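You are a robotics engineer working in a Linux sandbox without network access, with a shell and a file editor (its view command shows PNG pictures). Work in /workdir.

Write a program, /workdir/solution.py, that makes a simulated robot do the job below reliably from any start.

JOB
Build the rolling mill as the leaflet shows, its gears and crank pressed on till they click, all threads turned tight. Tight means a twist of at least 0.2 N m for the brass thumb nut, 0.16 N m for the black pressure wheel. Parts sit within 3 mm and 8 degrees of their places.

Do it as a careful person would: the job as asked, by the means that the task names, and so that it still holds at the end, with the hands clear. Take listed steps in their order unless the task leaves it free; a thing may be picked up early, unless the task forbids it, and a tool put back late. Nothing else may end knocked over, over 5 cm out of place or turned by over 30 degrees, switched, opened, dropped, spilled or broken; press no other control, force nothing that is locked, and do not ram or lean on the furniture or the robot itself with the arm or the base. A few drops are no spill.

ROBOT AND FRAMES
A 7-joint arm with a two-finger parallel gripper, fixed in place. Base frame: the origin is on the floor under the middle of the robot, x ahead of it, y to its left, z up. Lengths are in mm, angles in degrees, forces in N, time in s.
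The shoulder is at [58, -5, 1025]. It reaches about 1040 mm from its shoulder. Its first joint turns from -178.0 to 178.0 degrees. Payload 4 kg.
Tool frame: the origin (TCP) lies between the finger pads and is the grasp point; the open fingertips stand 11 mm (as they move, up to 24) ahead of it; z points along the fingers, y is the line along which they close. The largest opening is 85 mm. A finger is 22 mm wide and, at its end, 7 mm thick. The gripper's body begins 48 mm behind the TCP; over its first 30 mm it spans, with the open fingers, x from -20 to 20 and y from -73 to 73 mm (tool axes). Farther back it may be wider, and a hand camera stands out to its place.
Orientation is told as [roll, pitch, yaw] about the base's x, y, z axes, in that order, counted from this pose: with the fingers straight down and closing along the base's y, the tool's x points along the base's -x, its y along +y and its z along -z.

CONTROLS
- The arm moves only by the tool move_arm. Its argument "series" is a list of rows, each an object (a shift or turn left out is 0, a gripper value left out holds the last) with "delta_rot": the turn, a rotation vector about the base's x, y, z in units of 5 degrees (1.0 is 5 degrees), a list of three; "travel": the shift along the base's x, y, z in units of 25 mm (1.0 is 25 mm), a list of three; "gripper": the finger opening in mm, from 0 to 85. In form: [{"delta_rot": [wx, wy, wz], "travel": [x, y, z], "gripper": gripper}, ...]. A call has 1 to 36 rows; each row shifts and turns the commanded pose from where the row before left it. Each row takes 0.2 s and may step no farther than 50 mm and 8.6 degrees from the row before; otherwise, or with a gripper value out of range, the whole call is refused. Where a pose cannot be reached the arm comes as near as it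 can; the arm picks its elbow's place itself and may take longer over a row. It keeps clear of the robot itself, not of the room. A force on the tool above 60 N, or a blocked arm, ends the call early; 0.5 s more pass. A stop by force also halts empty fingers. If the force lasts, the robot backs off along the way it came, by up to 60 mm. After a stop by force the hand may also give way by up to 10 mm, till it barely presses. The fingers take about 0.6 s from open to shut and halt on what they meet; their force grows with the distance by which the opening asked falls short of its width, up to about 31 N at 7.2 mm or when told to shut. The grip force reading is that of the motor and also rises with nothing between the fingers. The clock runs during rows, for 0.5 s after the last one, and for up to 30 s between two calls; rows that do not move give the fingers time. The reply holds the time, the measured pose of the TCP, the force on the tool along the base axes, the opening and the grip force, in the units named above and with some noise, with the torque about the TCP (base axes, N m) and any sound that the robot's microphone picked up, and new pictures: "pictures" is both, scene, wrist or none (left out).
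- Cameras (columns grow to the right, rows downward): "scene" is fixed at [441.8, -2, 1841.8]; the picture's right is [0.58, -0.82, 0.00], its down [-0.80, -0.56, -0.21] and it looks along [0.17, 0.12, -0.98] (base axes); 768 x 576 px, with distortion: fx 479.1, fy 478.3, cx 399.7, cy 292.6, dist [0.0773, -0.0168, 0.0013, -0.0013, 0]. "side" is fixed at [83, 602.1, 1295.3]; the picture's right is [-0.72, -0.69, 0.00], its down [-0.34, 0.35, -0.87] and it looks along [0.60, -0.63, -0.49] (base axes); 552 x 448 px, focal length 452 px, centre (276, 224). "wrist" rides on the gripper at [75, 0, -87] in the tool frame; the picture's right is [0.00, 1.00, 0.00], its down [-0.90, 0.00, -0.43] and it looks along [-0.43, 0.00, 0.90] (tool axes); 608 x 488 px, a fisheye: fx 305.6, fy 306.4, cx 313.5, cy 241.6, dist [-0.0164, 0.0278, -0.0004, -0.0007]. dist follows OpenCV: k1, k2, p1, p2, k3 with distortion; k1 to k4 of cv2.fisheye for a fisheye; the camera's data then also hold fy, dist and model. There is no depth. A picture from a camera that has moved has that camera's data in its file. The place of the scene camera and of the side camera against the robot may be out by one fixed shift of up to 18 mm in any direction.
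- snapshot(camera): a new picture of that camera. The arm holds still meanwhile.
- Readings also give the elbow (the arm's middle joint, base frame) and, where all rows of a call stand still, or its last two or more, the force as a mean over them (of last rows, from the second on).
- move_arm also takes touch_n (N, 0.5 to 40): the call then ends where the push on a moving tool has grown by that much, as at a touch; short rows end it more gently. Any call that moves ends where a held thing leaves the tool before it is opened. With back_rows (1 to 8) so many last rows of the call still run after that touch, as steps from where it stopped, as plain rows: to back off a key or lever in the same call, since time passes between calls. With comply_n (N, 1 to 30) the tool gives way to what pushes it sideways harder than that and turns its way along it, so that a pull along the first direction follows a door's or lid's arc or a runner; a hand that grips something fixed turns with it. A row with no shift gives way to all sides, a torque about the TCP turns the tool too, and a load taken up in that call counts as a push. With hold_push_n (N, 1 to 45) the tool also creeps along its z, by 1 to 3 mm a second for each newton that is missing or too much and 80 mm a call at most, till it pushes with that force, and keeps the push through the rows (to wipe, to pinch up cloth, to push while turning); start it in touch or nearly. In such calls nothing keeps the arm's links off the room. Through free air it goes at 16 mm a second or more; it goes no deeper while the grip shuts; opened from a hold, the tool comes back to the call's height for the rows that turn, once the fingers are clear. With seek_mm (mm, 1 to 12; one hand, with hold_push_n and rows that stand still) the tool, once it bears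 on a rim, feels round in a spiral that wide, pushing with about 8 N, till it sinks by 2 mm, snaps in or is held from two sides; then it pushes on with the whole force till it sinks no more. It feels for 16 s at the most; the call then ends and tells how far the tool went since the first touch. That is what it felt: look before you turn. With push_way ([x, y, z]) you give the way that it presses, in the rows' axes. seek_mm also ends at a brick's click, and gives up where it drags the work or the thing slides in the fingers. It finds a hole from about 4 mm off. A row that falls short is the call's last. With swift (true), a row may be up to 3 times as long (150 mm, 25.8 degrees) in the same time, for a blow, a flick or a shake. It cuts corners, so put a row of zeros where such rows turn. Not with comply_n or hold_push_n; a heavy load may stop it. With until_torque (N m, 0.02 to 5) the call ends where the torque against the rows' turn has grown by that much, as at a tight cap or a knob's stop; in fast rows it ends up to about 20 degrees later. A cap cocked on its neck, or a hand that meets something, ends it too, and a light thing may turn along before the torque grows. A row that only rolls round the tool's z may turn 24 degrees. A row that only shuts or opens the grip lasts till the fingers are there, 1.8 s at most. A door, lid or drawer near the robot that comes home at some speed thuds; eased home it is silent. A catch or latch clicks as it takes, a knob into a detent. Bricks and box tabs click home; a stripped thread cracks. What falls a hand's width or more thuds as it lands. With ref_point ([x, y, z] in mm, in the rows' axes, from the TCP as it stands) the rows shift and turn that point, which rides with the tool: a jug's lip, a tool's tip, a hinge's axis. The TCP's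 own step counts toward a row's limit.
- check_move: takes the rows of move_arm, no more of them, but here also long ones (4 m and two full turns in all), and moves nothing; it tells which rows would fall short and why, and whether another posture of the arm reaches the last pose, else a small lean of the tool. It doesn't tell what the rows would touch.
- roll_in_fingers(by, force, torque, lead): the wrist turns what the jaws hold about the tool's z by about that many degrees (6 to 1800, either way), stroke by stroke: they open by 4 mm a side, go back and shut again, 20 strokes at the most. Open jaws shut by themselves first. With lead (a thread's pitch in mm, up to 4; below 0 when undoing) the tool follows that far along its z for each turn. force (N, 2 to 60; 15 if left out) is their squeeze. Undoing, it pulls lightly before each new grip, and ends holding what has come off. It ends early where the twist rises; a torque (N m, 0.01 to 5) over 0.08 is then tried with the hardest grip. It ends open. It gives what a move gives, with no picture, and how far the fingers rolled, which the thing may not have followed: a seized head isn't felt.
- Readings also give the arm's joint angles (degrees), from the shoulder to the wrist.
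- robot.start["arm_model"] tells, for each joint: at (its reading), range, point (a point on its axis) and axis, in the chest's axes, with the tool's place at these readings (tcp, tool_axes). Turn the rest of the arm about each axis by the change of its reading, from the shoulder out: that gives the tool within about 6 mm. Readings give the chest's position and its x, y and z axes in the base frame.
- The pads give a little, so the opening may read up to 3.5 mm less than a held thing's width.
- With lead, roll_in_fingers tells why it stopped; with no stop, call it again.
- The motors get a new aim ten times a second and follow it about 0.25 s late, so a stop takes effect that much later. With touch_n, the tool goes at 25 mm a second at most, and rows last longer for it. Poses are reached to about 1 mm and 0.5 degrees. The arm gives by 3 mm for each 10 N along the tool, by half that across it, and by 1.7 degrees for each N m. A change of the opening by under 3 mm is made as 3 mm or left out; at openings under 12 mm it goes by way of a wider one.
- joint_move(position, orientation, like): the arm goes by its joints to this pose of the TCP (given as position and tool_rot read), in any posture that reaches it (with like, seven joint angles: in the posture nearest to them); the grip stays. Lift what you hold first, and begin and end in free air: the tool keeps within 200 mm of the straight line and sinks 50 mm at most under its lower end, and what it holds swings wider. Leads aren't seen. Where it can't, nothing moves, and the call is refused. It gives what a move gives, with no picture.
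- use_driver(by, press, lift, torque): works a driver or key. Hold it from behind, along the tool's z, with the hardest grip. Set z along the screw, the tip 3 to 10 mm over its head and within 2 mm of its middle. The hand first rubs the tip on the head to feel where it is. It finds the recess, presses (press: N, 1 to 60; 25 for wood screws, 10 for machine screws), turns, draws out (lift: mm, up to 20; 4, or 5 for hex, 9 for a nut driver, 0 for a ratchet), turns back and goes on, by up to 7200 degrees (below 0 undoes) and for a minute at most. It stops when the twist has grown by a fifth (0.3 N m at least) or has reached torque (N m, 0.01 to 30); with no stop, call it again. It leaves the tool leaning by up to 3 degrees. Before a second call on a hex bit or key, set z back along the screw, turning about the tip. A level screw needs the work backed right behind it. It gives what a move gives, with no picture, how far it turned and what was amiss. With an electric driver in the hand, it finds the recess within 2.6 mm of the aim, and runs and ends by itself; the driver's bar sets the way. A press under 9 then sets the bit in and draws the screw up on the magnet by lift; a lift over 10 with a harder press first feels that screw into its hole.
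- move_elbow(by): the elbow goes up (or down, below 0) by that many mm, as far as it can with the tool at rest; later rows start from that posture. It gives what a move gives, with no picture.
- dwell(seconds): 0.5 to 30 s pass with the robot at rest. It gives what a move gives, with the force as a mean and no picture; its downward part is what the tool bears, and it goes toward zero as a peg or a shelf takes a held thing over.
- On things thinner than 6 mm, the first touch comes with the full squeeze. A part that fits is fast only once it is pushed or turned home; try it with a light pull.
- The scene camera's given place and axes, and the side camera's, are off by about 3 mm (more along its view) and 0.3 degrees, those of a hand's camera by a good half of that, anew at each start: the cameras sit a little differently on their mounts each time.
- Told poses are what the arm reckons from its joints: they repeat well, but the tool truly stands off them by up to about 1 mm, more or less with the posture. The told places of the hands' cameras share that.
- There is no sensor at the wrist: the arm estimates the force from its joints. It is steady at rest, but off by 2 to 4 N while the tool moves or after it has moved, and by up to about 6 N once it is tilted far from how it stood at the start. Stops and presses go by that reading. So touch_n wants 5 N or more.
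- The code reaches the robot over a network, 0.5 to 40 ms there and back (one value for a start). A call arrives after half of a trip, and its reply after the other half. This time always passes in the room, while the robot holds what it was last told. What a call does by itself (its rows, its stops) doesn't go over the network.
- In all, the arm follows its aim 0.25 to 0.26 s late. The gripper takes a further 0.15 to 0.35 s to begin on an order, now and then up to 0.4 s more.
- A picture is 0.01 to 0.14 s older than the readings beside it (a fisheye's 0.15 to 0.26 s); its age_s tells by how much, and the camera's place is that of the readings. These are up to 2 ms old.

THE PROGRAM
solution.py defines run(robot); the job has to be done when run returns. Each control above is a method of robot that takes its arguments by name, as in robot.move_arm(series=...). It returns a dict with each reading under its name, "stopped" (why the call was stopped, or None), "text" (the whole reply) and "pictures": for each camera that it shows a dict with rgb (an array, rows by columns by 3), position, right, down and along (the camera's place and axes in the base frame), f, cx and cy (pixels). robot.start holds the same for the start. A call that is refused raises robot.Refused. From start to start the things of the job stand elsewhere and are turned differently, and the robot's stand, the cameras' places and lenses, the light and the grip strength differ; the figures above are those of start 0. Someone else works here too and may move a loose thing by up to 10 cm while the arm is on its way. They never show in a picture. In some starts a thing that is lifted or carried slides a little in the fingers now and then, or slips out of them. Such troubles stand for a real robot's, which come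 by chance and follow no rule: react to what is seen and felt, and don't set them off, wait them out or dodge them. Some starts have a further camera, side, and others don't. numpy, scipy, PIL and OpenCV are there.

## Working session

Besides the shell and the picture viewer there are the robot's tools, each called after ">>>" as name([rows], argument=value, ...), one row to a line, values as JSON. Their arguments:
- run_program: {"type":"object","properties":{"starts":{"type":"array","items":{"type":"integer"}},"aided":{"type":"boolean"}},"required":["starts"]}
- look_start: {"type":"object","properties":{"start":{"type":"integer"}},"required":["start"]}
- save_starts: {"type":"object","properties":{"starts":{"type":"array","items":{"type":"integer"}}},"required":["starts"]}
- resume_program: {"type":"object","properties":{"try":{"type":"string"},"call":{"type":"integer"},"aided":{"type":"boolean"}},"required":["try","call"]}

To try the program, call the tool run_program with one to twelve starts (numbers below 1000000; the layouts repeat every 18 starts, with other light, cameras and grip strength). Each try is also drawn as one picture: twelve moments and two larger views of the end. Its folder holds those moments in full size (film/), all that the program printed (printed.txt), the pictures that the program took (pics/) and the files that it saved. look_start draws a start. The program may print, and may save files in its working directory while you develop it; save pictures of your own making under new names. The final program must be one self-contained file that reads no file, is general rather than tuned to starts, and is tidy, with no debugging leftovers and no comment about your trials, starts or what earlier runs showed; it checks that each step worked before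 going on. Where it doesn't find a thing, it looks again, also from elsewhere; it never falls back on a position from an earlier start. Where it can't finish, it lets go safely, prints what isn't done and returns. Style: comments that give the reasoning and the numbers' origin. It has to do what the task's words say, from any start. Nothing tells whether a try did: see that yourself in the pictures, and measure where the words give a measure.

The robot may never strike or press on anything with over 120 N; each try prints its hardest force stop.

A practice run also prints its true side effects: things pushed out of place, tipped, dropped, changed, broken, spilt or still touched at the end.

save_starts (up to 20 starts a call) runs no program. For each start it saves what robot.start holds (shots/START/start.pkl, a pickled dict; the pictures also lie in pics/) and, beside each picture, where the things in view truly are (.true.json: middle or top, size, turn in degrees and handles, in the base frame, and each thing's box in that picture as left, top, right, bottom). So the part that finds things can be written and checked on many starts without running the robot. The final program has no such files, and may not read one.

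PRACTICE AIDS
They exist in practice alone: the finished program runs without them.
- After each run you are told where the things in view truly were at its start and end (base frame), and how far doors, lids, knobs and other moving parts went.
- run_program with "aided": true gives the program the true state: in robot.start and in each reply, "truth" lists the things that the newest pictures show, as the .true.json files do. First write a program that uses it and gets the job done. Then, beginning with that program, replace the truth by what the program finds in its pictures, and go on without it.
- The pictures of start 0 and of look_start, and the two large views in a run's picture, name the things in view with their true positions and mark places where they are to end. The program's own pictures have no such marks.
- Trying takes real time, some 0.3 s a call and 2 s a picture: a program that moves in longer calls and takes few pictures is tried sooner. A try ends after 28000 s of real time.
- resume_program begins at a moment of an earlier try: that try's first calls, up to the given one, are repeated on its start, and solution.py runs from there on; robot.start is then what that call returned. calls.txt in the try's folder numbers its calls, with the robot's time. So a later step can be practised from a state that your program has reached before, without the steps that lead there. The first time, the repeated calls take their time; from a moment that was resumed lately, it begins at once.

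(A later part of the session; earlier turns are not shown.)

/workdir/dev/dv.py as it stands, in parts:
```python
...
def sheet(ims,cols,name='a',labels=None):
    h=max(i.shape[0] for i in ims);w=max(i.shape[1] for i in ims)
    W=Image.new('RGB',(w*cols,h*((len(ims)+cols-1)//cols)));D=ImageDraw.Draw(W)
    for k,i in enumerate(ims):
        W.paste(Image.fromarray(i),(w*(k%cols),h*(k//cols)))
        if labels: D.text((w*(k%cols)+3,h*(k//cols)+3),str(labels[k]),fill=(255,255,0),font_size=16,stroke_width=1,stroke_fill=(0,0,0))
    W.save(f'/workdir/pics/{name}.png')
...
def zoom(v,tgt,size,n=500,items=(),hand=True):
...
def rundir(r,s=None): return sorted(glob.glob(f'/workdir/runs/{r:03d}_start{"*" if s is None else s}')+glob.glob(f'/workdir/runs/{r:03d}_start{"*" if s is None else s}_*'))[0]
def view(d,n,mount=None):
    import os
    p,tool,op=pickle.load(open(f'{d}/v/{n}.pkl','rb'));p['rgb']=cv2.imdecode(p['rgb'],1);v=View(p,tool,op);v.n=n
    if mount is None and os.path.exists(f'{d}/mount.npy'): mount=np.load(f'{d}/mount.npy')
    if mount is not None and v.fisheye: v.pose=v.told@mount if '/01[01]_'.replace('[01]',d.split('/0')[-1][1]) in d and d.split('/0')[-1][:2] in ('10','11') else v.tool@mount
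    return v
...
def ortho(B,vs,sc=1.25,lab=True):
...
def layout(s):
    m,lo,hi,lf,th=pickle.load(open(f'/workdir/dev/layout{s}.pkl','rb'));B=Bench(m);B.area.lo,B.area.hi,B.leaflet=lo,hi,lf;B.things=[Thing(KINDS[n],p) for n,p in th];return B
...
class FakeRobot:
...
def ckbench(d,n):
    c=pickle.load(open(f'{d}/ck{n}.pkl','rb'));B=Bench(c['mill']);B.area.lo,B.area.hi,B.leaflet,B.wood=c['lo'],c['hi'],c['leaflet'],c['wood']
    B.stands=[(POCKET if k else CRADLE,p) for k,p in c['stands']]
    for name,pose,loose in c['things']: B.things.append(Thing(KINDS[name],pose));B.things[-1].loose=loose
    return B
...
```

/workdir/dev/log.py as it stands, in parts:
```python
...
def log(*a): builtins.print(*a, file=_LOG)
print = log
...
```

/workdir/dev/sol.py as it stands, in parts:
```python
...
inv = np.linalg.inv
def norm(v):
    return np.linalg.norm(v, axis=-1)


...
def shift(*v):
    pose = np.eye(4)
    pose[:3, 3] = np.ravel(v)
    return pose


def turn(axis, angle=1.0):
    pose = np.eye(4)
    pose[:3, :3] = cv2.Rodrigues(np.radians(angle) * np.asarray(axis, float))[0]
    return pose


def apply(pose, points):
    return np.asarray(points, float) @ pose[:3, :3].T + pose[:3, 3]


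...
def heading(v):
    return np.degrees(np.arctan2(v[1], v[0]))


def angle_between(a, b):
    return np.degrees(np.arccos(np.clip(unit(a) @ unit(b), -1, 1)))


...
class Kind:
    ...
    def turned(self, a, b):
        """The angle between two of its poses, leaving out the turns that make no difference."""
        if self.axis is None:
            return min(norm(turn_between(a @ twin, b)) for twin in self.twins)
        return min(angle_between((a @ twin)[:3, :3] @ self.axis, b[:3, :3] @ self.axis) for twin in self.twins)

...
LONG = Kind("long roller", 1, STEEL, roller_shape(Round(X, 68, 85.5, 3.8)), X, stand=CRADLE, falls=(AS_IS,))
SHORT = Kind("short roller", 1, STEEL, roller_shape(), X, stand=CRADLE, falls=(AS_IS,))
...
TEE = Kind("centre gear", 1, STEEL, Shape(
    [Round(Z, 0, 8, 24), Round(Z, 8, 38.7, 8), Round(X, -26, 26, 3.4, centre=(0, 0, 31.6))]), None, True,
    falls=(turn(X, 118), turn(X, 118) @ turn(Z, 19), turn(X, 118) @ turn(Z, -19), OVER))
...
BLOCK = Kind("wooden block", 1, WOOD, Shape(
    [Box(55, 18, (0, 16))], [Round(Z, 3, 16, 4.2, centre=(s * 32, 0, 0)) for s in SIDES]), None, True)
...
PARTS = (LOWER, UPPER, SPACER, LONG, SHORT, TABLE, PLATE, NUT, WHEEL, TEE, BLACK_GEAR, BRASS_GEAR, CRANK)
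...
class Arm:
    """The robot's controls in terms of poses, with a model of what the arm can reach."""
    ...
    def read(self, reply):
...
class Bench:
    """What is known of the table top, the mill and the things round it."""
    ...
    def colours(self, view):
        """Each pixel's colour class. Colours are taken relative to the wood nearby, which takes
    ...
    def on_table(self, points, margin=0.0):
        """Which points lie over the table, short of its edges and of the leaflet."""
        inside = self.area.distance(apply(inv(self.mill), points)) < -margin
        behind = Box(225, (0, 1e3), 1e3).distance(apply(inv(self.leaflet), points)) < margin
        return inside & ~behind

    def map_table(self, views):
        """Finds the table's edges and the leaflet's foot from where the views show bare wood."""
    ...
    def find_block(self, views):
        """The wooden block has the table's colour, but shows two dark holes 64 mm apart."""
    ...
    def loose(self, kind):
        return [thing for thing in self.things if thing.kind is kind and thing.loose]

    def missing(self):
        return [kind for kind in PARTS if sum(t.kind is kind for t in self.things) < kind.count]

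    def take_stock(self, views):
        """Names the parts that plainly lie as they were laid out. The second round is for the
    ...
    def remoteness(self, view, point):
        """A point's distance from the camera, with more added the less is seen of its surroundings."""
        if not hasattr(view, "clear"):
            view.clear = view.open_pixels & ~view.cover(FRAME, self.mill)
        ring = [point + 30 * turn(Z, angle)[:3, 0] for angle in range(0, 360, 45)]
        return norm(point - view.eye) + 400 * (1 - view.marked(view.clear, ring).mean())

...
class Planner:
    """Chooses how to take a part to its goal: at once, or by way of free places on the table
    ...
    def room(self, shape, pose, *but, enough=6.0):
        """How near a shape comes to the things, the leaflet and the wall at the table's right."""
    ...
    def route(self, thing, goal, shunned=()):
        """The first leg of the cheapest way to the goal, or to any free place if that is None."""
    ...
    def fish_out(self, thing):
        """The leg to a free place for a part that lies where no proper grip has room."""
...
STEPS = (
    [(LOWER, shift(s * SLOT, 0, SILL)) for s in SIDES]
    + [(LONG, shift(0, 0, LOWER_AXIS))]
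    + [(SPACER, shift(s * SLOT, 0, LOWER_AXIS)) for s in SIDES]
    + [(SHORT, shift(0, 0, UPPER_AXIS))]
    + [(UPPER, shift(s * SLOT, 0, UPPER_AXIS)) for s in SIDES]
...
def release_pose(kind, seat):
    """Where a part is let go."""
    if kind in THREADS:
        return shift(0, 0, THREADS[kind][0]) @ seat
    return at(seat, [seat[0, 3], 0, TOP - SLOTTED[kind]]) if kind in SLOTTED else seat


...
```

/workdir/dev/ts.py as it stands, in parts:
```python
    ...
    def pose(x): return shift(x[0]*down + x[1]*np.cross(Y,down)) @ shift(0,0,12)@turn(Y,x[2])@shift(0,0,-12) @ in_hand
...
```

View /workdir/pics/a.png

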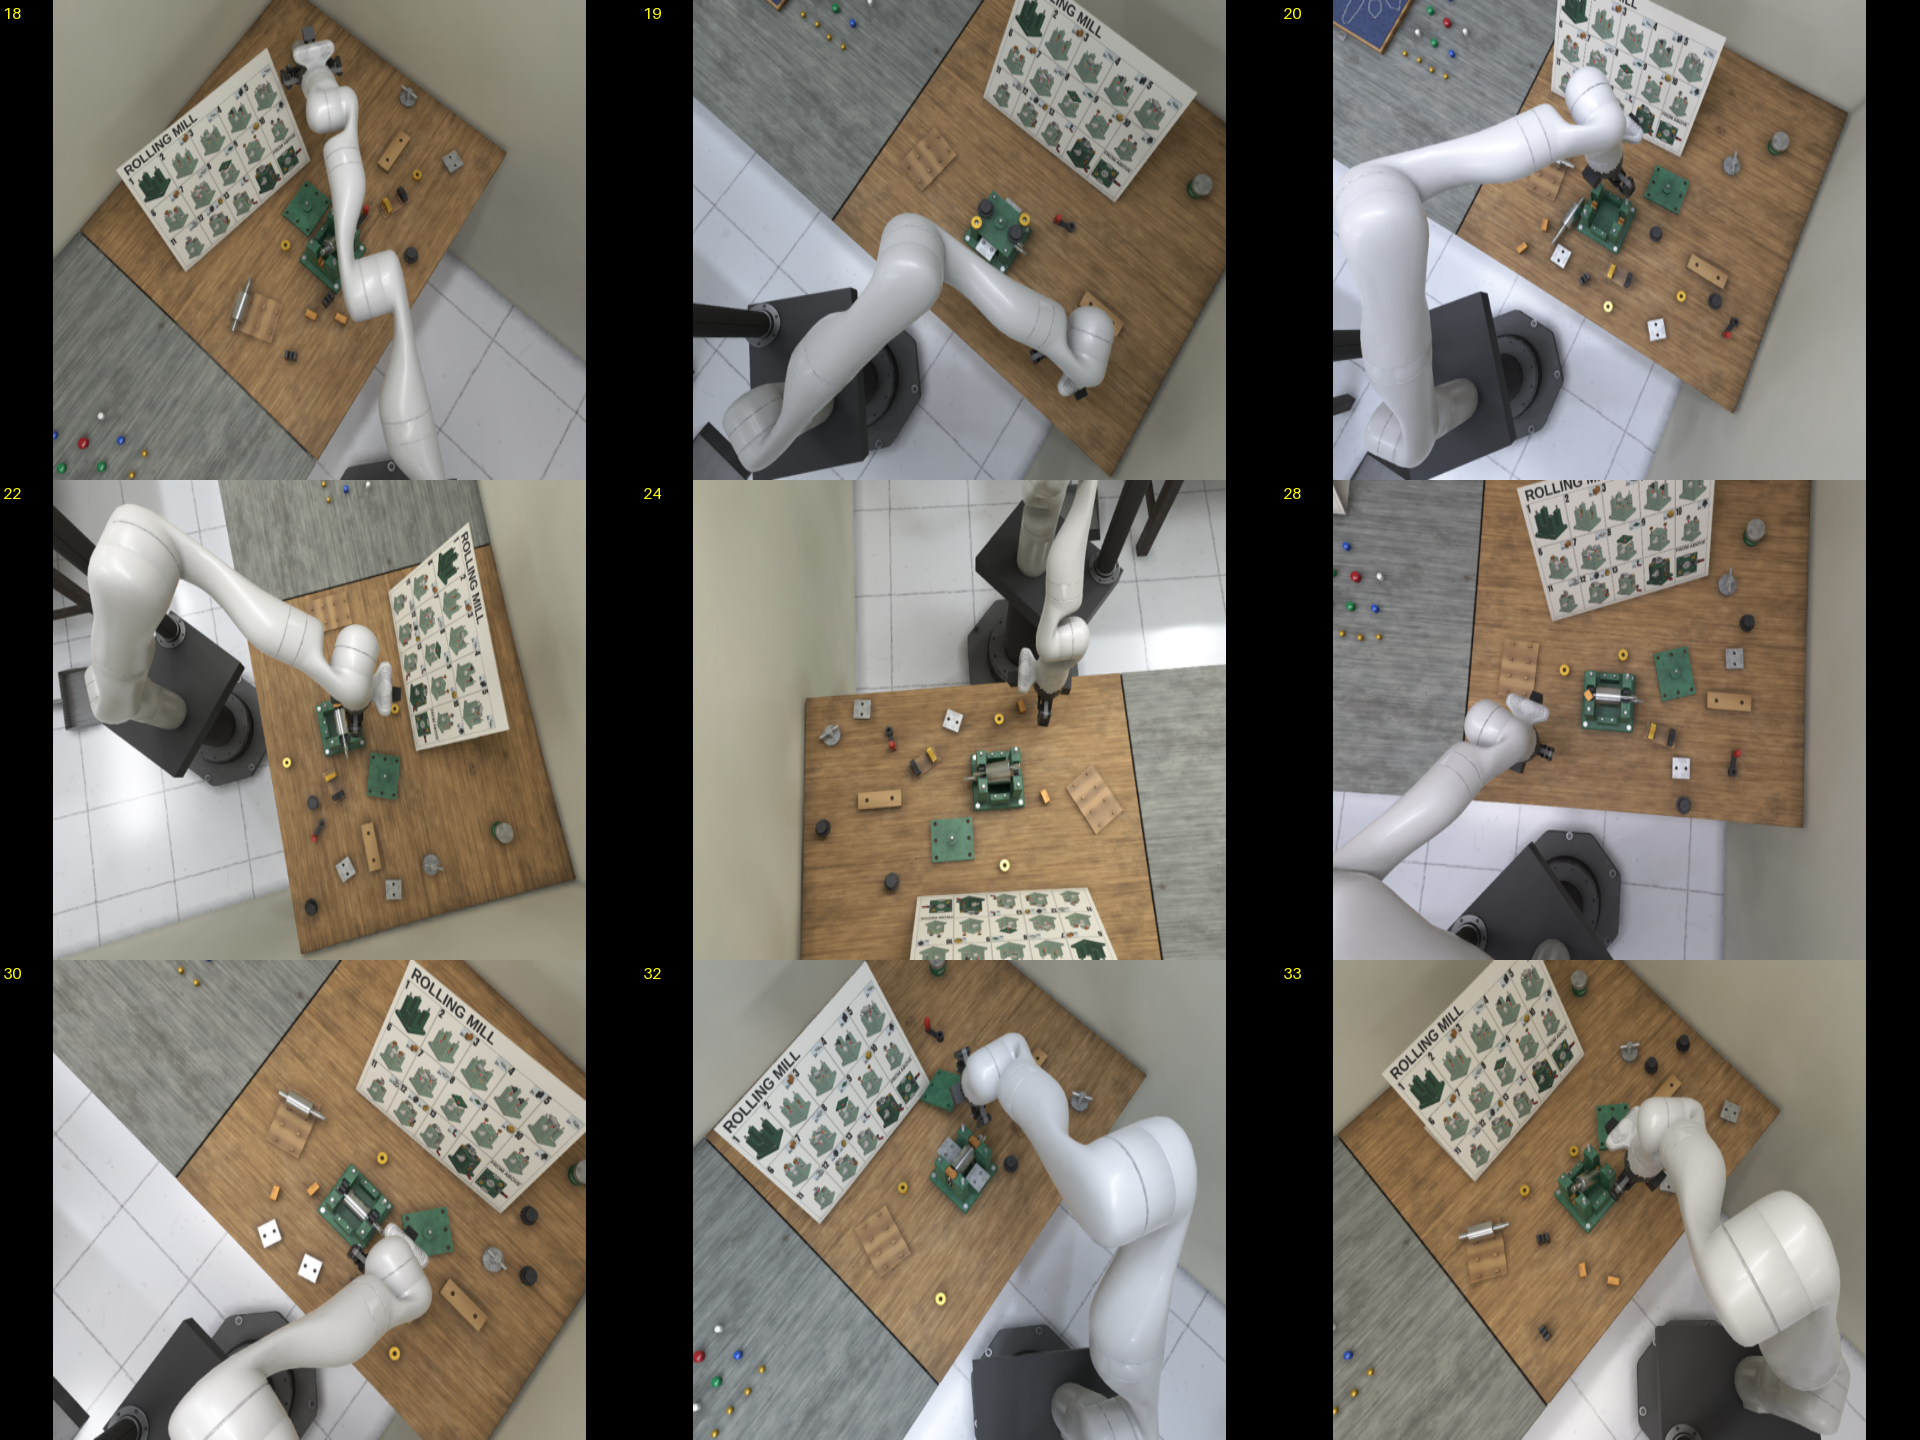

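```bash
cd /workdir/dev; ls ../shots | tr '\n' ' '; cat > q.py <<'E'
from dv import *
import time
def lastck(d): return max(int(re.findall(r'ck(\d+)',f)[-1]) for f in glob.glob(d+'/ck*.pkl'))
for s,name,step in ((30,'short roller',5),(28,'upper bearing',6),(19,'centre gear',15)):
    d=rundir(23,s);B=ckbench(d,lastck(d));arm=Arm(FakeRobot(s%18));P=Planner(arm,B)
    print('==',s,B.mill[:3,3],arm.shoulder)
    for t in B.things: print('  ',t.kind.name,t.loose,apply(inv(B.mill),t.middle),round(angle_between(Z,t.pose[:3,2])))
    print([ (apply(inv(B.mill),p[:3,3])) for _,p in B.stands])
E
python3 q.py; grep -n "short roller" ../runs/023_start30/log.txt
```

```text
0 1 10 1008 1009 1010 1011 1012 11 12 13 14 15 16 17 18 2 2000 2001 2002 2003 2004 2005 2006 2007 2008 2009 2010 2011 2012 2013 2014 2015 2016 2017 27 3 34 36 4 45 5 52 54 6 7 8 9 == 30 [580.28  56.66 739.68] [  60.     0.  1024.8]
   thumb nut True [-16.42 117.29   8.  ] 0
   steel table True [  -4.13 -156.67    5.  ] 0
   top plate True [158.53  73.51  18.  ] 0
   steel table True [-119.96 -167.33    5.  ] 0
   upper bearing True [-161.85 -100.07   10.  ] 0
   lower bearing False [42.09 -0.01 43.8 ] 0
   black gear True [230.87 -67.1   22.2 ] 0
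   lower bearing False [-42.05  -0.01  43.8 ] 0
   centre gear True [303.73 132.46  19.35] 0
   pressure wheel True [308.71 245.5   22.2 ] 0
   upper bearing True [-99.05 -35.77  10.  ] 0
   pressure wheel True [376.21 154.46  22.2 ] 0
   long roller False [15.71 -0.07 53.8 ] 0
   spacer False [-42.05   0.01  71.3 ] 0
   brass gear True [186.81 -43.98  22.2 ] 0
   thumb nut True [ 244.02 -151.47    8.  ] 0
   short roller True [-91.47 203.15  22.  ] 0
   wooden block True [304.95  20.17   8.  ] 0
   crank True [ 112.89 -117.46    9.4 ] 88
   spacer False [42.   0.  71.3] 0
[array([230.87, -67.1 ,  22.2 ]), array([-216.38,    2.68,   22.  ]), array([186.81, -43.98,  22.2 ]), array([-98.28, 201.56,  22.  ])]
== 28 [511.13 309.39 739.38] [  59.9    0.  1024.8]
   steel table True [ 192.46 -128.68    5.  ] 0
   top plate True [165.96  72.29  18.  ] 0
   steel table True [317.24 115.05   5.  ] 0
   thumb nut True [ 31.3 103.3   8. ] 0
   thumb nut True [-116.77   60.21    8.  ] 0
   spacer False [42.09 -0.   71.3 ] 0
   lower bearing False [42.28  0.   43.8 ] 0
   spacer False [-41.9   -0.02  71.3 ] 0
   pressure wheel True [340.71 188.82  22.2 ] 0
   pressure wheel True [ 198.75 -204.05   22.2 ] 0
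   lower bearing False [-41.8   -0.16  43.8 ] 0
   centre gear True [292.46 277.59  19.35] 0
   crank True [ 323.45 -109.51   22.  ] 0
   black gear True [162.33 -66.46  22.2 ] 0
   brass gear True [113.49 -55.89  22.2 ] 0
   long roller False [15.88 -0.05 53.8 ] 0
   wooden block True [305.4   19.86   8.  ] 0
   short roller False [ 7.   -0.01 88.8 ] 0
   upper bearing True [-44.92  -4.63 109.77] 80
[array([162.33, -66.46,  22.2 ]), array([113.49, -55.89,  22.2 ]), array([-237.72,   21.25,   22.  ]), array([-233.7 ,   90.94,   22.  ])]
== 19 [547.72 274.62 740.48] [  60.     0.  1024.9]
   thumb nut False [-42.09 -35.12 136.5 ] 0
   thumb nut False [ 41.94  34.81 136.5 ] 0
   steel table False [-0.09 44.88 65.8 ] 0
   top plate False [  0.1   -0.09 130.  ] 0
   crank True [124.12 122.97  22.  ] 0
   upper bearing False [41.72 -0.12 98.8 ] 0
   lower bearing False [-42.2   -0.21  43.8 ] 0
   upper bearing False [-42.23  -0.11  98.8 ] 0
   steel table False [ -0.18 -45.12  65.8 ] 0
   pressure wheel False [-42.2   -0.15 136.2 ] 0
   black gear True [  99.87 -125.57   22.2 ] 0
   spacer False [-42.4  -0.2  71.3] 0
   spacer False [41.76 -0.2  71.3 ] 0
   pressure wheel False [ 42.    -0.01 136.2 ] 0
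   long roller False [15.48 -0.25 53.8 ] 0
   brass gear True [  49.57 -121.64   22.2 ] 0
   short roller False [ 6.71 -0.15 88.8 ] 0
   wooden block True [306.07  19.69   8.  ] 0
   lower bearing False [41.85 -0.19 43.8 ] 0
[array([  99.87, -125.57,   22.2 ]), array([-254.47,   -5.63,   22.  ]), array([  49.57, -121.64,   22.2 ]), array([-242.05,   63.54,   22.  ])]
51:   found short roller [-91.4  203.13  22.  ] 1.39
298:== ck 133 short roller real 511s cpu 59s
305:<run_path>.Trouble: the short roller could not be brought to its place
```

```bash
cd /workdir/dev; cat >> dv.py <<'E'
def lastck(d): return max(int(re.findall(r'ck(\d+)',f)[-1]) for f in glob.glob(d+'/ck*.pkl'))
def firstck(d): return min(int(re.findall(r'ck(\d+)',f)[-1]) for f in glob.glob(d+'/ck*.pkl'))
E
cat > q.py <<'E'
from dv import *
ims=[]
for r,s in ((22,12),(23,30)):
    d=rundir(r,s);B=ckbench(d,firstck(d))
    L=inv(B.mill)@B.leaflet;print(L[:3,3],heading(L[:3,0]),B.area.lo,B.area.hi)
    vs=[view(d,n) for n in range(2,14)]
    ims.append(ortho(B,vs))
sheet(ims,2)
for d in sorted(glob.glob('/workdir/runs/02[023]_*'),key=lambda d:int(d.split('start')[1])%18):
    B=ckbench(d,firstck(d));L=inv(B.mill)@B.leaflet;print(d[-12:],int(d.split('start')[1])%18,L[:2,3].round(),round(heading(L[:3,0])),B.area.lo[:2],B.area.hi[:2])
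E
python3 q.py
```

```text
[ 47.84 206.12  -2.94] 3.0019084607015842 [ -358.  -230. -1000.] [ 498.  342. 1000.]
[ 47.81 206.14  -2.56] 3.0076397859227777 [ -358.  -230. -1000.] [ 498.  350. 1000.]
/023_start18 0 [-69. 242.] -11 [-358. -230.] [502. 562.]
s/020_start1 1 [-16. 245.] 1 [-358. -230.] [498. 538.]
/023_start19 1 [-20. 242.] 1 [-358. -230.] [498. 542.]
/023_start20 2 [-108.  233.] 3 [-358. -230.] [498. 538.]
s/020_start2 2 [-108.  233.] 3 [-358. -230.] [498. 542.]
s/022_start3 3 [-19. 247.] 11 [-362. -230.] [498. 558.]
s/020_start4 4 [-112.  223.] -2 [-358. -230.] [498. 526.]
/023_start22 4 [-104.  221.] -2 [-358. -230.] [498. 518.]
s/020_start5 5 [ 16. 209.] 5 [-362. -230.] [498. 558.]
s/022_start6 6 [ -0. 238.] -1 [-358. -230.] [498. 538.]
/023_start24 6 [ -0. 238.] -1 [-358. -230.] [502. 542.]
/023_start25 7 [-24. 244.] -3 [-358. -230.] [498. 358.]
s/022_start7 7 [-20. 243.] -3 [-358. -230.] [498. 358.]
s/022_start8 8 [-10. 222.] -12 [-358. -230.] [498. 534.]
s/020_start9 9 [-52. 234.] -3 [-362. -230.] [498. 562.]
/020_start27 9 [-52. 234.] -3 [-358. -230.] [498. 562.]
/022_start10 10 [ 38. 236.] 17 [-362. -230.] [498. 502.]
/023_start28 10 [ 41. 236.] 17 [-358. -230.] [498. 498.]
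/022_start11 11 [-28. 227.] -5 [-362. -230.] [498. 558.]
/022_start12 12 [ 48. 206.] 3 [-358. -230.] [498. 342.]
/023_start30 12 [ 48. 206.] 3 [-358. -230.] [498. 350.]
/022_start13 13 [ 80. 214.] 5 [-362. -230.] [498. 530.]
/023_start32 14 [-120.  208.] -1 [-358. -230.] [498. 554.]
/022_start15 15 [ 16. 246.] 2 [-362. -230.] [498. 394.]
/023_start33 15 [ 16. 245.] 2 [-358. -230.] [498. 398.]
/020_start34 16 [-44. 202.] 1 [-358. -230.] [498. 370.]
/020_start16 16 [-44. 202.] 1 [-358. -230.] [498. 374.]
/022_start17 17 [100. 220.] 9 [-358. -230.] [498. 406.]
```

View /workdir/pics/a.png

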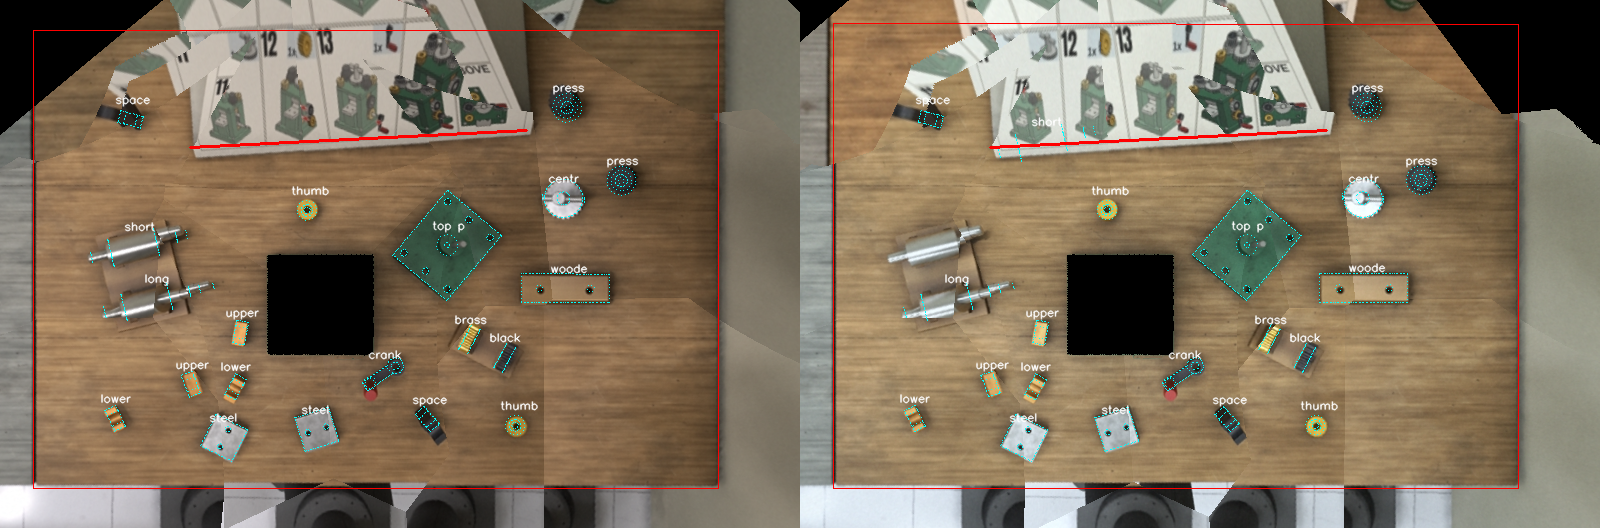

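```bash
cd /workdir/dev; cat > tf.py <<'E'
from dv import *
import time,sys
rng=np.random.default_rng(1)
names=sys.argv[1].split(',') if len(sys.argv)>1 else None
N=int(sys.argv[2]) if len(sys.argv)>2 else 6
runs=[(23,19),(23,18),(22,7),(22,12),(20,5),(22,15)]
for kind in PARTS:
    if names and kind.name.split()[0] not in names: continue
    step=min(k for k,(kk,_) in enumerate(STEPS) if kk is kind)
    for ri,rest in enumerate(kind.rests):
        if ri==0 and kind.stand: continue
        out=[];t0=time.time()
        for i in range(N):
            r,s=runs[i%len(runs)];d=rundir(r,s);B=ckbench(d,firstck(d));arm=Arm(FakeRobot(s%18));P=Planner(arm,B)
            for kk,seat in STEPS[:step]:
                t=B.loose(kk)[0];t.pose=B.mill@seat;t.loose=False
            t=B.loose(kind)[0];p0=apply(inv(B.mill),t.middle)*[1,1,0]
            while True:
                p=p0*rng.uniform(0.2,1)+rng.normal(0,30,3)*[1,1,0]
                t.pose=B.mill@shift(p)@turn(Z,rng.uniform(0,360))@rest
                if B.on_table(apply(t.pose,t.shape.points)).all() and P.room(t.shape,t.pose,t)>1: break
            leg=P.route(t,B.mill@release_pose(*STEPS[step]))
            out.append(f'{leg.cost:.0f}/{len(P.chain)//2}' if leg.grip else ('fish' if P.fish_out(t).grip else 'NONE')+str(p[:2].round().astype(int).tolist()))
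        print(kind.name,ri,out,f'{(time.time()-t0)/N:.1f}s',flush=True)
E
(timeout 560 python3 tf.py lower,upper,spacer,long,short,steel,top > /tmp/a.txt &  timeout 560 python3 tf.py thumb,pressure,centre,black,brass,crank > /tmp/b.txt; wait); cat /tmp/a.txt /tmp/b.txt
```

```text
lower bearing 0 ['5/1', '7/1', '7/1', '5/1', '11/2', '5/1'] 1.3s
lower bearing 1 ['18/3', '19/3', 'fish[-115, -102]', '19/3', '14/2', 'fish[-99, 15]'] 1.0s
lower bearing 2 ['13/2', '14/2', '15/2', '18/3', '13/2', '19/3'] 0.7s
lower bearing 3 ['25/2', 'fish[-130, -105]', '18/2', '27/4', 'fish[-82, 22]', '24/3'] 1.2s
upper bearing 0 ['fish[-9, -79]', '5/1', '5/1', '6/1', '6/1', '6/1'] 1.1s
upper bearing 1 ['19/3', '17/3', '18/3', 'fish[-10, -104]', '14/2', '13/2'] 0.9s
upper bearing 2 ['19/3', '13/2', '13/2', '17/2', '12/1', '17/3'] 0.8s
upper bearing 3 ['22/3', '18/2', '23/3', '24/3', '17/2', '22/3'] 0.9s
spacer 0 ['6/1', '5/1', '5/1', '5/1', '10/2', '5/1'] 1.5s
spacer 1 ['fish[-102, 50]', 'fish[-96, 17]', 'fish[-88, -26]', '18/3', 'fish[-146, 70]', '13/2'] 0.8s
spacer 2 ['17/3', '13/2', '14/2', '13/2', '12/2', '13/2'] 0.5s
long roller 1 ['4/1', 'NONE[-94, 50]', 'fish[-93, -41]', '4/1', 'fish[-116, -2]', '5/1'] 1.0s
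short roller 1 ['5/1', '5/1', '4/1', '6/1', '5/1', '5/1'] 0.2s
steel table 0 ['5/1', '12/2', '5/1', '12/2', '5/1', '10/2'] 0.7s
top plate 0 ['5/1', '6/1', '6/1', '5/1', '7/1', '5/1'] 1.1s
thumb nut 0 ['4/1', '5/1', '4/1', '5/1', '5/1', '5/1'] 0.8s
thumb nut 1 ['11/2', 'fish[98, -23]', 'fish[18, 75]', '12/2', '12/2', '12/2'] 3.0s
thumb nut 2 ['6/1', '7/1', '6/1', '7/1', 'NONE[88, -37]', '6/1'] 1.2s
thumb nut 3 ['19/2', '18/2', '23/2', '18/2', '17/2', '18/2'] 1.9s
pressure wheel 0 ['4/1', '4/1', '4/1', '4/1', '4/1', '4/1'] 0.6s
pressure wheel 1 ['13/2', '13/2', '16/2', '13/2', '13/2', '15/2'] 1.1s
pressure wheel 2 ['fish[102, 7]', '6/1', '7/1', '11/1', '9/1', '10/1'] 0.9s
pressure wheel 3 ['19/2', '18/2', '17/2', '18/2', '18/2', '17/2'] 1.2s
centre gear 0 ['9/1', '5/1', '4/1', '4/1', '5/1', '4/1'] 1.4s
centre gear 1 ['fish[191, 102]', 'fish[250, 61]', 'fish[144, 117]', 'fish[135, -4]', 'fish[245, -56]', 'fish[94, 85]'] 2.2s
centre gear 2 ['fish[289, 163]', 'fish[397, 60]', 'fish[248, 108]', 'fish[341, 130]', 'fish[146, -35]', 'fish[217, 125]'] 2.2s
centre gear 3 ['fish[221, 87]', 'NONE[472, 78]', 'fish[198, 30]', 'fish[131, 69]', 'fish[177, 9]', 'fish[266, 151]'] 2.2s
centre gear 4 ['fish[100, 74]', 'fish[223, 69]', 'fish[278, 98]', 'fish[106, 83]', 'fish[203, -119]', 'fish[224, 147]'] 2.2s
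black gear 1 ['11/1', '16/2', 'NONE[97, -26]', '9/1', '14/1', '9/1'] 2.1s
black gear 2 ['8/1', '10/1', '8/1', '8/1', '8/1', 'fish[99, -19]'] 1.6s
brass gear 1 ['11/1', '11/1', '10/1', '12/1', '17/2', '9/1'] 4.2s
brass gear 2 ['8/1', '8/1', '10/1', '7/1', '8/1', 'fish[96, -52]'] 2.3s
crank 0 ['12/2', '15/2', '13/2', '12/2', '12/1', '10/1'] 1.2s
crank 1 ['18/3', '20/2', '17/2', '18/2', 'fish[215, -41]', '19/3'] 0.5s
crank 2 ['21/3', '20/2', '19/2', '16/2', '22/3', '20/3'] 0.4s
crank 3 ['23/3', '31/4', '28/4', '27/4', 'fish[99, 53]', '26/4'] 1.1s
```

```bash
cd /workdir/dev; cat > q.py <<'E'
from dv import *
ims=[];lab=[]
for s,ns,p in ((18,(62,63,64),(0,0,80)),(33,(89,90,91),(0,0,80)),(24,(97,98,99),(0,0,100)),(20,(54,55,56),(-95,-55,17))):
    d=rundir(23,s);B=ckbench(d,lastck(d))
    for n in ns: ims.append(zoom(view(d,n),apply(B.mill,p),230,400));lab.append(f'{s} {n}')
sheet(ims,3,labels=lab)
E
python3 q.py
```

```text
(no output)
```

View /workdir/pics/a.png

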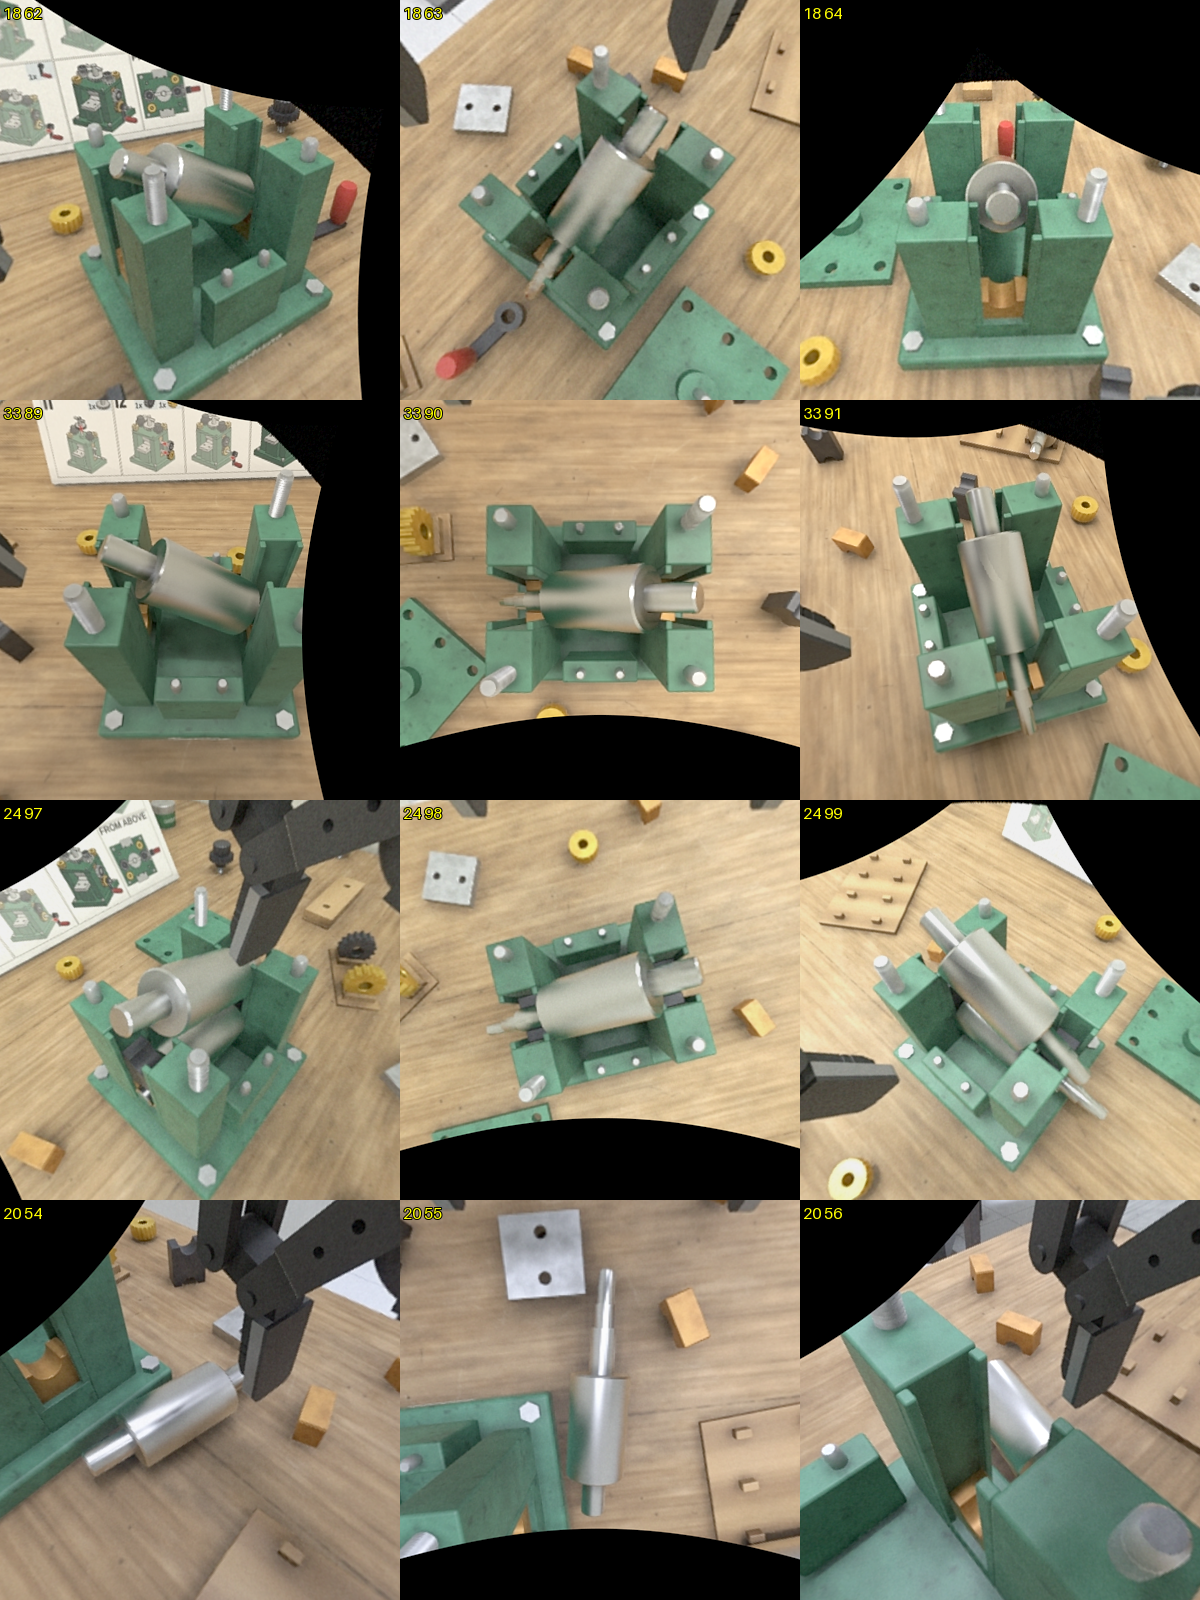

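```bash
cd /workdir
for d in runs/02[023]_*; do echo "$(basename $d) $(grep 'found.*roller' $d/log.txt | awk '{printf "%s %s  ",$2,$NF}') min $(grep found $d/log.txt | grep -v roller | awk '{print $NF, $2}' | sort -n | head -2 | tr '\n' ' ') $(grep -o 'missing.*' $d/log.txt | head -1)"; done; cat dev/ts2.py | head -40
```

```text
020_start1 long 1.57  short 1.45   min 1.55 centre 1.6 brass  missing []
020_start16 long 1.47  short 1.41   min 1.5 brass 1.52 centre  missing ['pressure wheel']
020_start2 long 1.66  short 1.31   min 1.59 spacer 1.6 black  missing []
020_start27 long 1.55  short 1.37   min 1.56 black 1.58 spacer  missing ['pressure wheel']
020_start34 long 1.44  short 1.42   min 1.53 centre 1.56 brass  missing ['pressure wheel']
020_start4 long 1.59  short 1.57   min 1.45 crank 1.46 black  missing []
020_start5 long 1.61  short 1.21   min 1.45 upper 1.48 black  missing []
020_start9 long 1.51  short 1.25   min 1.46 spacer 1.48 spacer  missing ['pressure wheel']
022_start10 long 1.35  short 1.23   min 1.44 brass 1.58 crank  missing []
022_start11 long 1.59  short 1.24   min 1.49 brass 1.52 black  missing []
022_start12 long 1.44  short 1.4   min 1.53 brass 1.58 spacer  missing []
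022_start13 long 1.57  short 1.4   min 1.46 brass 1.58 black  missing []
022_start15 short 1.65  long 1.6   min 1.48 brass 1.54 black  missing []
022_start17 short 1.55  long 1.47   min 1.42 black 1.5 crank  missing []
022_start3 short 1.48   min 1.38 spacer 1.5 brass  missing ['long roller']
022_start6 short 1.45  long 1.38   min 1.41 black 1.55 crank  missing []
022_start7 long 1.5  short 1.36   min 1.47 brass 1.56 centre  missing []
022_start8 short 1.55  long 1.52   min 1.45 spacer 1.48 centre  missing []
023_start18 short 1.37  long 1.26   min 1.55 brass 1.55 centre  missing []
023_start19 long 1.57  short 1.48   min 1.48 centre 1.55 brass  missing []
023_start20 long 1.66  short 1.47   min 1.53 pressure 1.54 black  missing []
023_start22 long 1.64  short 1.6   min 1.49 centre 1.53 crank  missing []
023_start24 short 1.52  long 1.36   min 1.46 black 1.48 crank  missing []
023_start25 short 1.53  long 1.47   min 1.55 centre 1.59 upper  missing []
023_start28 long 1.45  short 1.42   min 1.57 brass 1.63 black  missing []
023_start30 long 1.61  short 1.39   min 1.47 thumb 1.54 spacer  missing []
023_start32 short 1.47  long 1.4   min 1.56 black 1.56 spacer  missing []
023_start33 short 1.71  long 1.65   min 1.5 brass 1.55 centre  missing []
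from dv import *
import sys
def sag2(first, view, shape, in_hand):
    down = unit(-view.tool[2, :3] * [1, 0, 1]); pose=first.tool@in_hand
    rows=visible_edges(first,shape,pose);P=apply(pose,rows[:,:3])
    pixels=np.argwhere(grow(first.cover(shape,pose),3)&~grow(first.cover(hand_shape(first.opening,1.0),first.tool),2))[:,::-1]
    if len(pixels)<50: return np.zeros(1),len(pixels)
    depth=norm(P-first.eye)[cKDTree(first.project(P)).query(pixels)[1]]
    pts=apply(inv(first.tool),first.eye+first.rays(pixels)*depth[:,None])
    a=first.edge_maps[:,pixels[:,1],pixels[:,0]].T.ravel();m=np.ascontiguousarray(view.edge_maps.transpose(1,2,0))
    out=[]
    for s in np.arange(0,15,1):
        px=view.project(apply(view.tool,pts+s*down));b=np.stack([sample(e,px) for e in view.edge_maps],1).ravel();out.append(np.corrcoef(a,b)[0,1])
    return np.array(out),len(pixels)
class F: pass
for r,s in [(20,4),(20,2),(22,3),(22,6),(22,7),(22,8),(22,10),(22,11),(22,12),(22,13),(22,15),(22,17)]:
    d=rundir(r,s)
    for k,a,b,I,e in hands(d):
        down=unit(-b.tool[2,:3]*[1,0,1]);f=F();f.held=k;f.in_hand=I;f.first_sight=a;f.arm=F();f.arm.mount=np.load(d+'/mount.npy')
        old=Builder.sag(f,b);c,n=sag2(a,b,k.shape,I)
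        t=None if e[0] is None or e[1] is None else np.r_[(e[1][0]-e[0][0])@down,(e[1][0]-e[0][0])@np.cross(Y,down),e[1][1]-e[0][1]]
        if old or c.argmax()>1 or (t is not None and abs(t[0])>1.5) or n<300 or c.max()<.5: print(r,s,f'{k.name:15}',a.n,b.n,'old %.1f'%old,'new',c.argmax(),'%.2f %.2f'%(c[0],c.max()),n,'true',t)
```

```bash
cd /workdir/dev; cat > tv.py <<'E'
from dv import *
import sol,sys,time,os
cv2.setNumThreads(1)
def sviews2(d):
    L=open(d+'/log.txt').read().split('mount [')[0];n=int(re.findall(r'view (\d+)',L)[-1])
    return [view(d,k) for k in range(n-11,n+1)]
def one(d):
    s=int(re.findall(r'start(\d+)',d)[0]);B0=ckbench(d,firstck(d));B=Bench(B0.mill);vs=sviews2(d);out=[]
    sol.print=lambda *a:out.append(a)
    rec=[];m=Bench.match
    def match(self,*a):
        r=m(self,*a);rec.append(r);return r
    Bench.match=match
    B.map_table(vs);B.take_stock(vs);B.find_block(vs);Bench.match=m
    T=layout(s%18);f=lambda B,t:apply(inv(B.mill),t.middle)
    ok=lambda t:any(u.kind is t.kind and norm(f(T,u)-f(B,t))<4 and t.kind.turned(inv(T.mill)@u.pose,inv(B.mill)@t.pose)<8 for u in T.things)
    bad=[(t.kind.name,f(B,t).round().tolist()) for t in B.things if not ok(t)]
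    tr={k.name[:5]:round(max([s for s,t in rec if t.kind is k and ok(t)],default=0),2) for k in (LONG,SHORT)}
    fs=max([(s,t) for s,t in rec if t.kind in (LONG,SHORT) and not ok(t)],key=lambda e:e[0],default=(0,B.things[0]))
    return f"{d[-13:]} {s%18} {[float(v) for v in tr.values()]} false {fs[0]:.2f} {fs[1].kind.name[:5]} {f(B,fs[1])[:2].round()} min {min(a[-1] for a in out if 'roller' not in a[1])} "+(f"BAD {bad}" if bad else '')+(f" MISS {[k.name for k in B.missing()]}" if B.missing() else '')+('' if B.loose(BLOCK) else ' noblock')
if __name__=='__main__':
    import multiprocessing as mp
    ds=sorted(sum([glob.glob(f'/workdir/runs/{p}') for p in sys.argv[1:]],[]))
    with mp.Pool(2) as p:
        for l in p.imap(one,ds): print(l,flush=True)
E
time OMP_NUM_THREADS=1 OPENBLAS_NUM_THREADS=1 python3 tv.py '02[023]_*'
```

```text
ns/020_start1 1 [1.56, 1.42] false 0.92 short [-248.   65.] min 1.55 
s/020_start16 16 [1.46, 1.4] false 0.91 short [-201.   86.] min 1.5  MISS ['pressure wheel']
ns/020_start2 2 [1.66, 1.39] false 0.94 short [-195.   -8.] min 1.59 
s/020_start27 9 [1.52, 1.33] false 1.33 short [-226.   -5.] min 1.56  MISS ['pressure wheel']
s/020_start34 16 [1.44, 1.44] false 0.89 short [-206.   12.] min 1.52  MISS ['pressure wheel']
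ns/020_start4 4 [1.58, 1.57] false 1.25 short [-305.  236.] min 1.45 
ns/020_start5 5 [1.61, 1.21] false 0.99 short [-197.   -6.] min 1.46 
ns/020_start9 9 [1.51, 1.26] false 1.12 short [-260.  326.] min 1.46  MISS ['pressure wheel']
s/022_start10 10 [1.35, 1.24] false 1.05 short [-225.   92.] min 1.46 
s/022_start11 11 [1.59, 1.23] false 1.08 short [-281.   53.] min 1.49 
s/022_start12 12 [1.43, 1.4] false 1.36 short [-92. 203.] min 1.54 
s/022_start13 13 [1.57, 1.39] false 1.23 short [-56. 206.] min 1.45 
s/022_start15 15 [1.6, 1.64] false 0.89 short [-277.   63.] min 1.49 BAD [('centre gear', [323.0, 164.0, 19.0])]
s/022_start17 17 [1.48, 1.55] false 1.07 long  [-117.  275.] min 1.4 
ns/022_start3 3 [0.0, 1.49] false 1.10 long  [-247.   18.] min 1.39  MISS ['long roller']
ns/022_start6 6 [1.38, 1.45] false 0.92 short [-223.   31.] min 1.41 
ns/022_start7 7 [1.52, 1.36] false 1.04 short [-240.  113.] min 1.46 BAD [('centre gear', [362.0, 133.0, 19.0])]
ns/022_start8 8 [1.52, 1.55] false 0.83 short [-275.   24.] min 1.45 
s/023_start18 0 [1.26, 1.3] false 1.38 short [-232.  113.] min 1.56 BAD [('short roller', [-232.0, 113.0, 22.0])]
s/023_start19 1 [1.57, 1.44] false 0.91 short [-249.   65.] min 1.48 
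s/023_start20 2 [1.66, 1.47] false 0.94 short [-195.   -8.] min 1.52 
s/023_start22 4 [1.64, 1.6] false 1.28 short [-306.  237.] min 1.5 
s/023_start24 6 [1.36, 1.52] false 0.89 short [-271.   85.] min 1.46 
s/023_start25 7 [1.47, 1.53] false 1.12 long  [-223.   40.] min 1.55 BAD [('centre gear', [362.0, 133.0, 19.0])]
s/023_start28 10 [1.45, 1.42] false 0.96 short [-231.   21.] min 1.56 
s/023_start30 12 [1.61, 1.38] false 1.39 short [-91. 203.] min 1.47 BAD [('short roller', [-91.0, 203.0, 22.0])]
s/023_start32 14 [1.38, 1.46] false 0.97 short [-237.   96.] min 1.57 
s/023_start33 15 [1.65, 1.71] false 0.95 short [-277.   62.] min 1.51 BAD [('centre gear', [323.0, 164.0, 19.0])]
real	2m4.023s
user	4m0.048s
sys	0m3.238s
```

```bash
cd /workdir/dev; cat > q.py <<'E'
from tv import *
ims=[];lab=[]
for r,s in ((23,18),(20,27),(22,3),(22,10)):
    d=rundir(r,s);B=ckbench(d,firstck(d));T=layout(s%18);vs=sviews2(d)
    p=apply(B.mill@inv(T.mill),np.mean([t.middle for t in T.things if t.kind in (LONG,SHORT)],0))
    for v in sorted(vs,key=lambda v:B.remoteness(v,p))[:2]:
        ims.append(zoom(v,p,220,400));lab.append(f'{s} {v.n} {norm(v.eye-p):.0f}')
        c=B.colours(v);v.rgb=PAL[c];ims.append(zoom(v,p,220,400));lab.append('')
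sheet(ims,4,labels=lab)
E
python3 q.py
```

```text
(no output)
```

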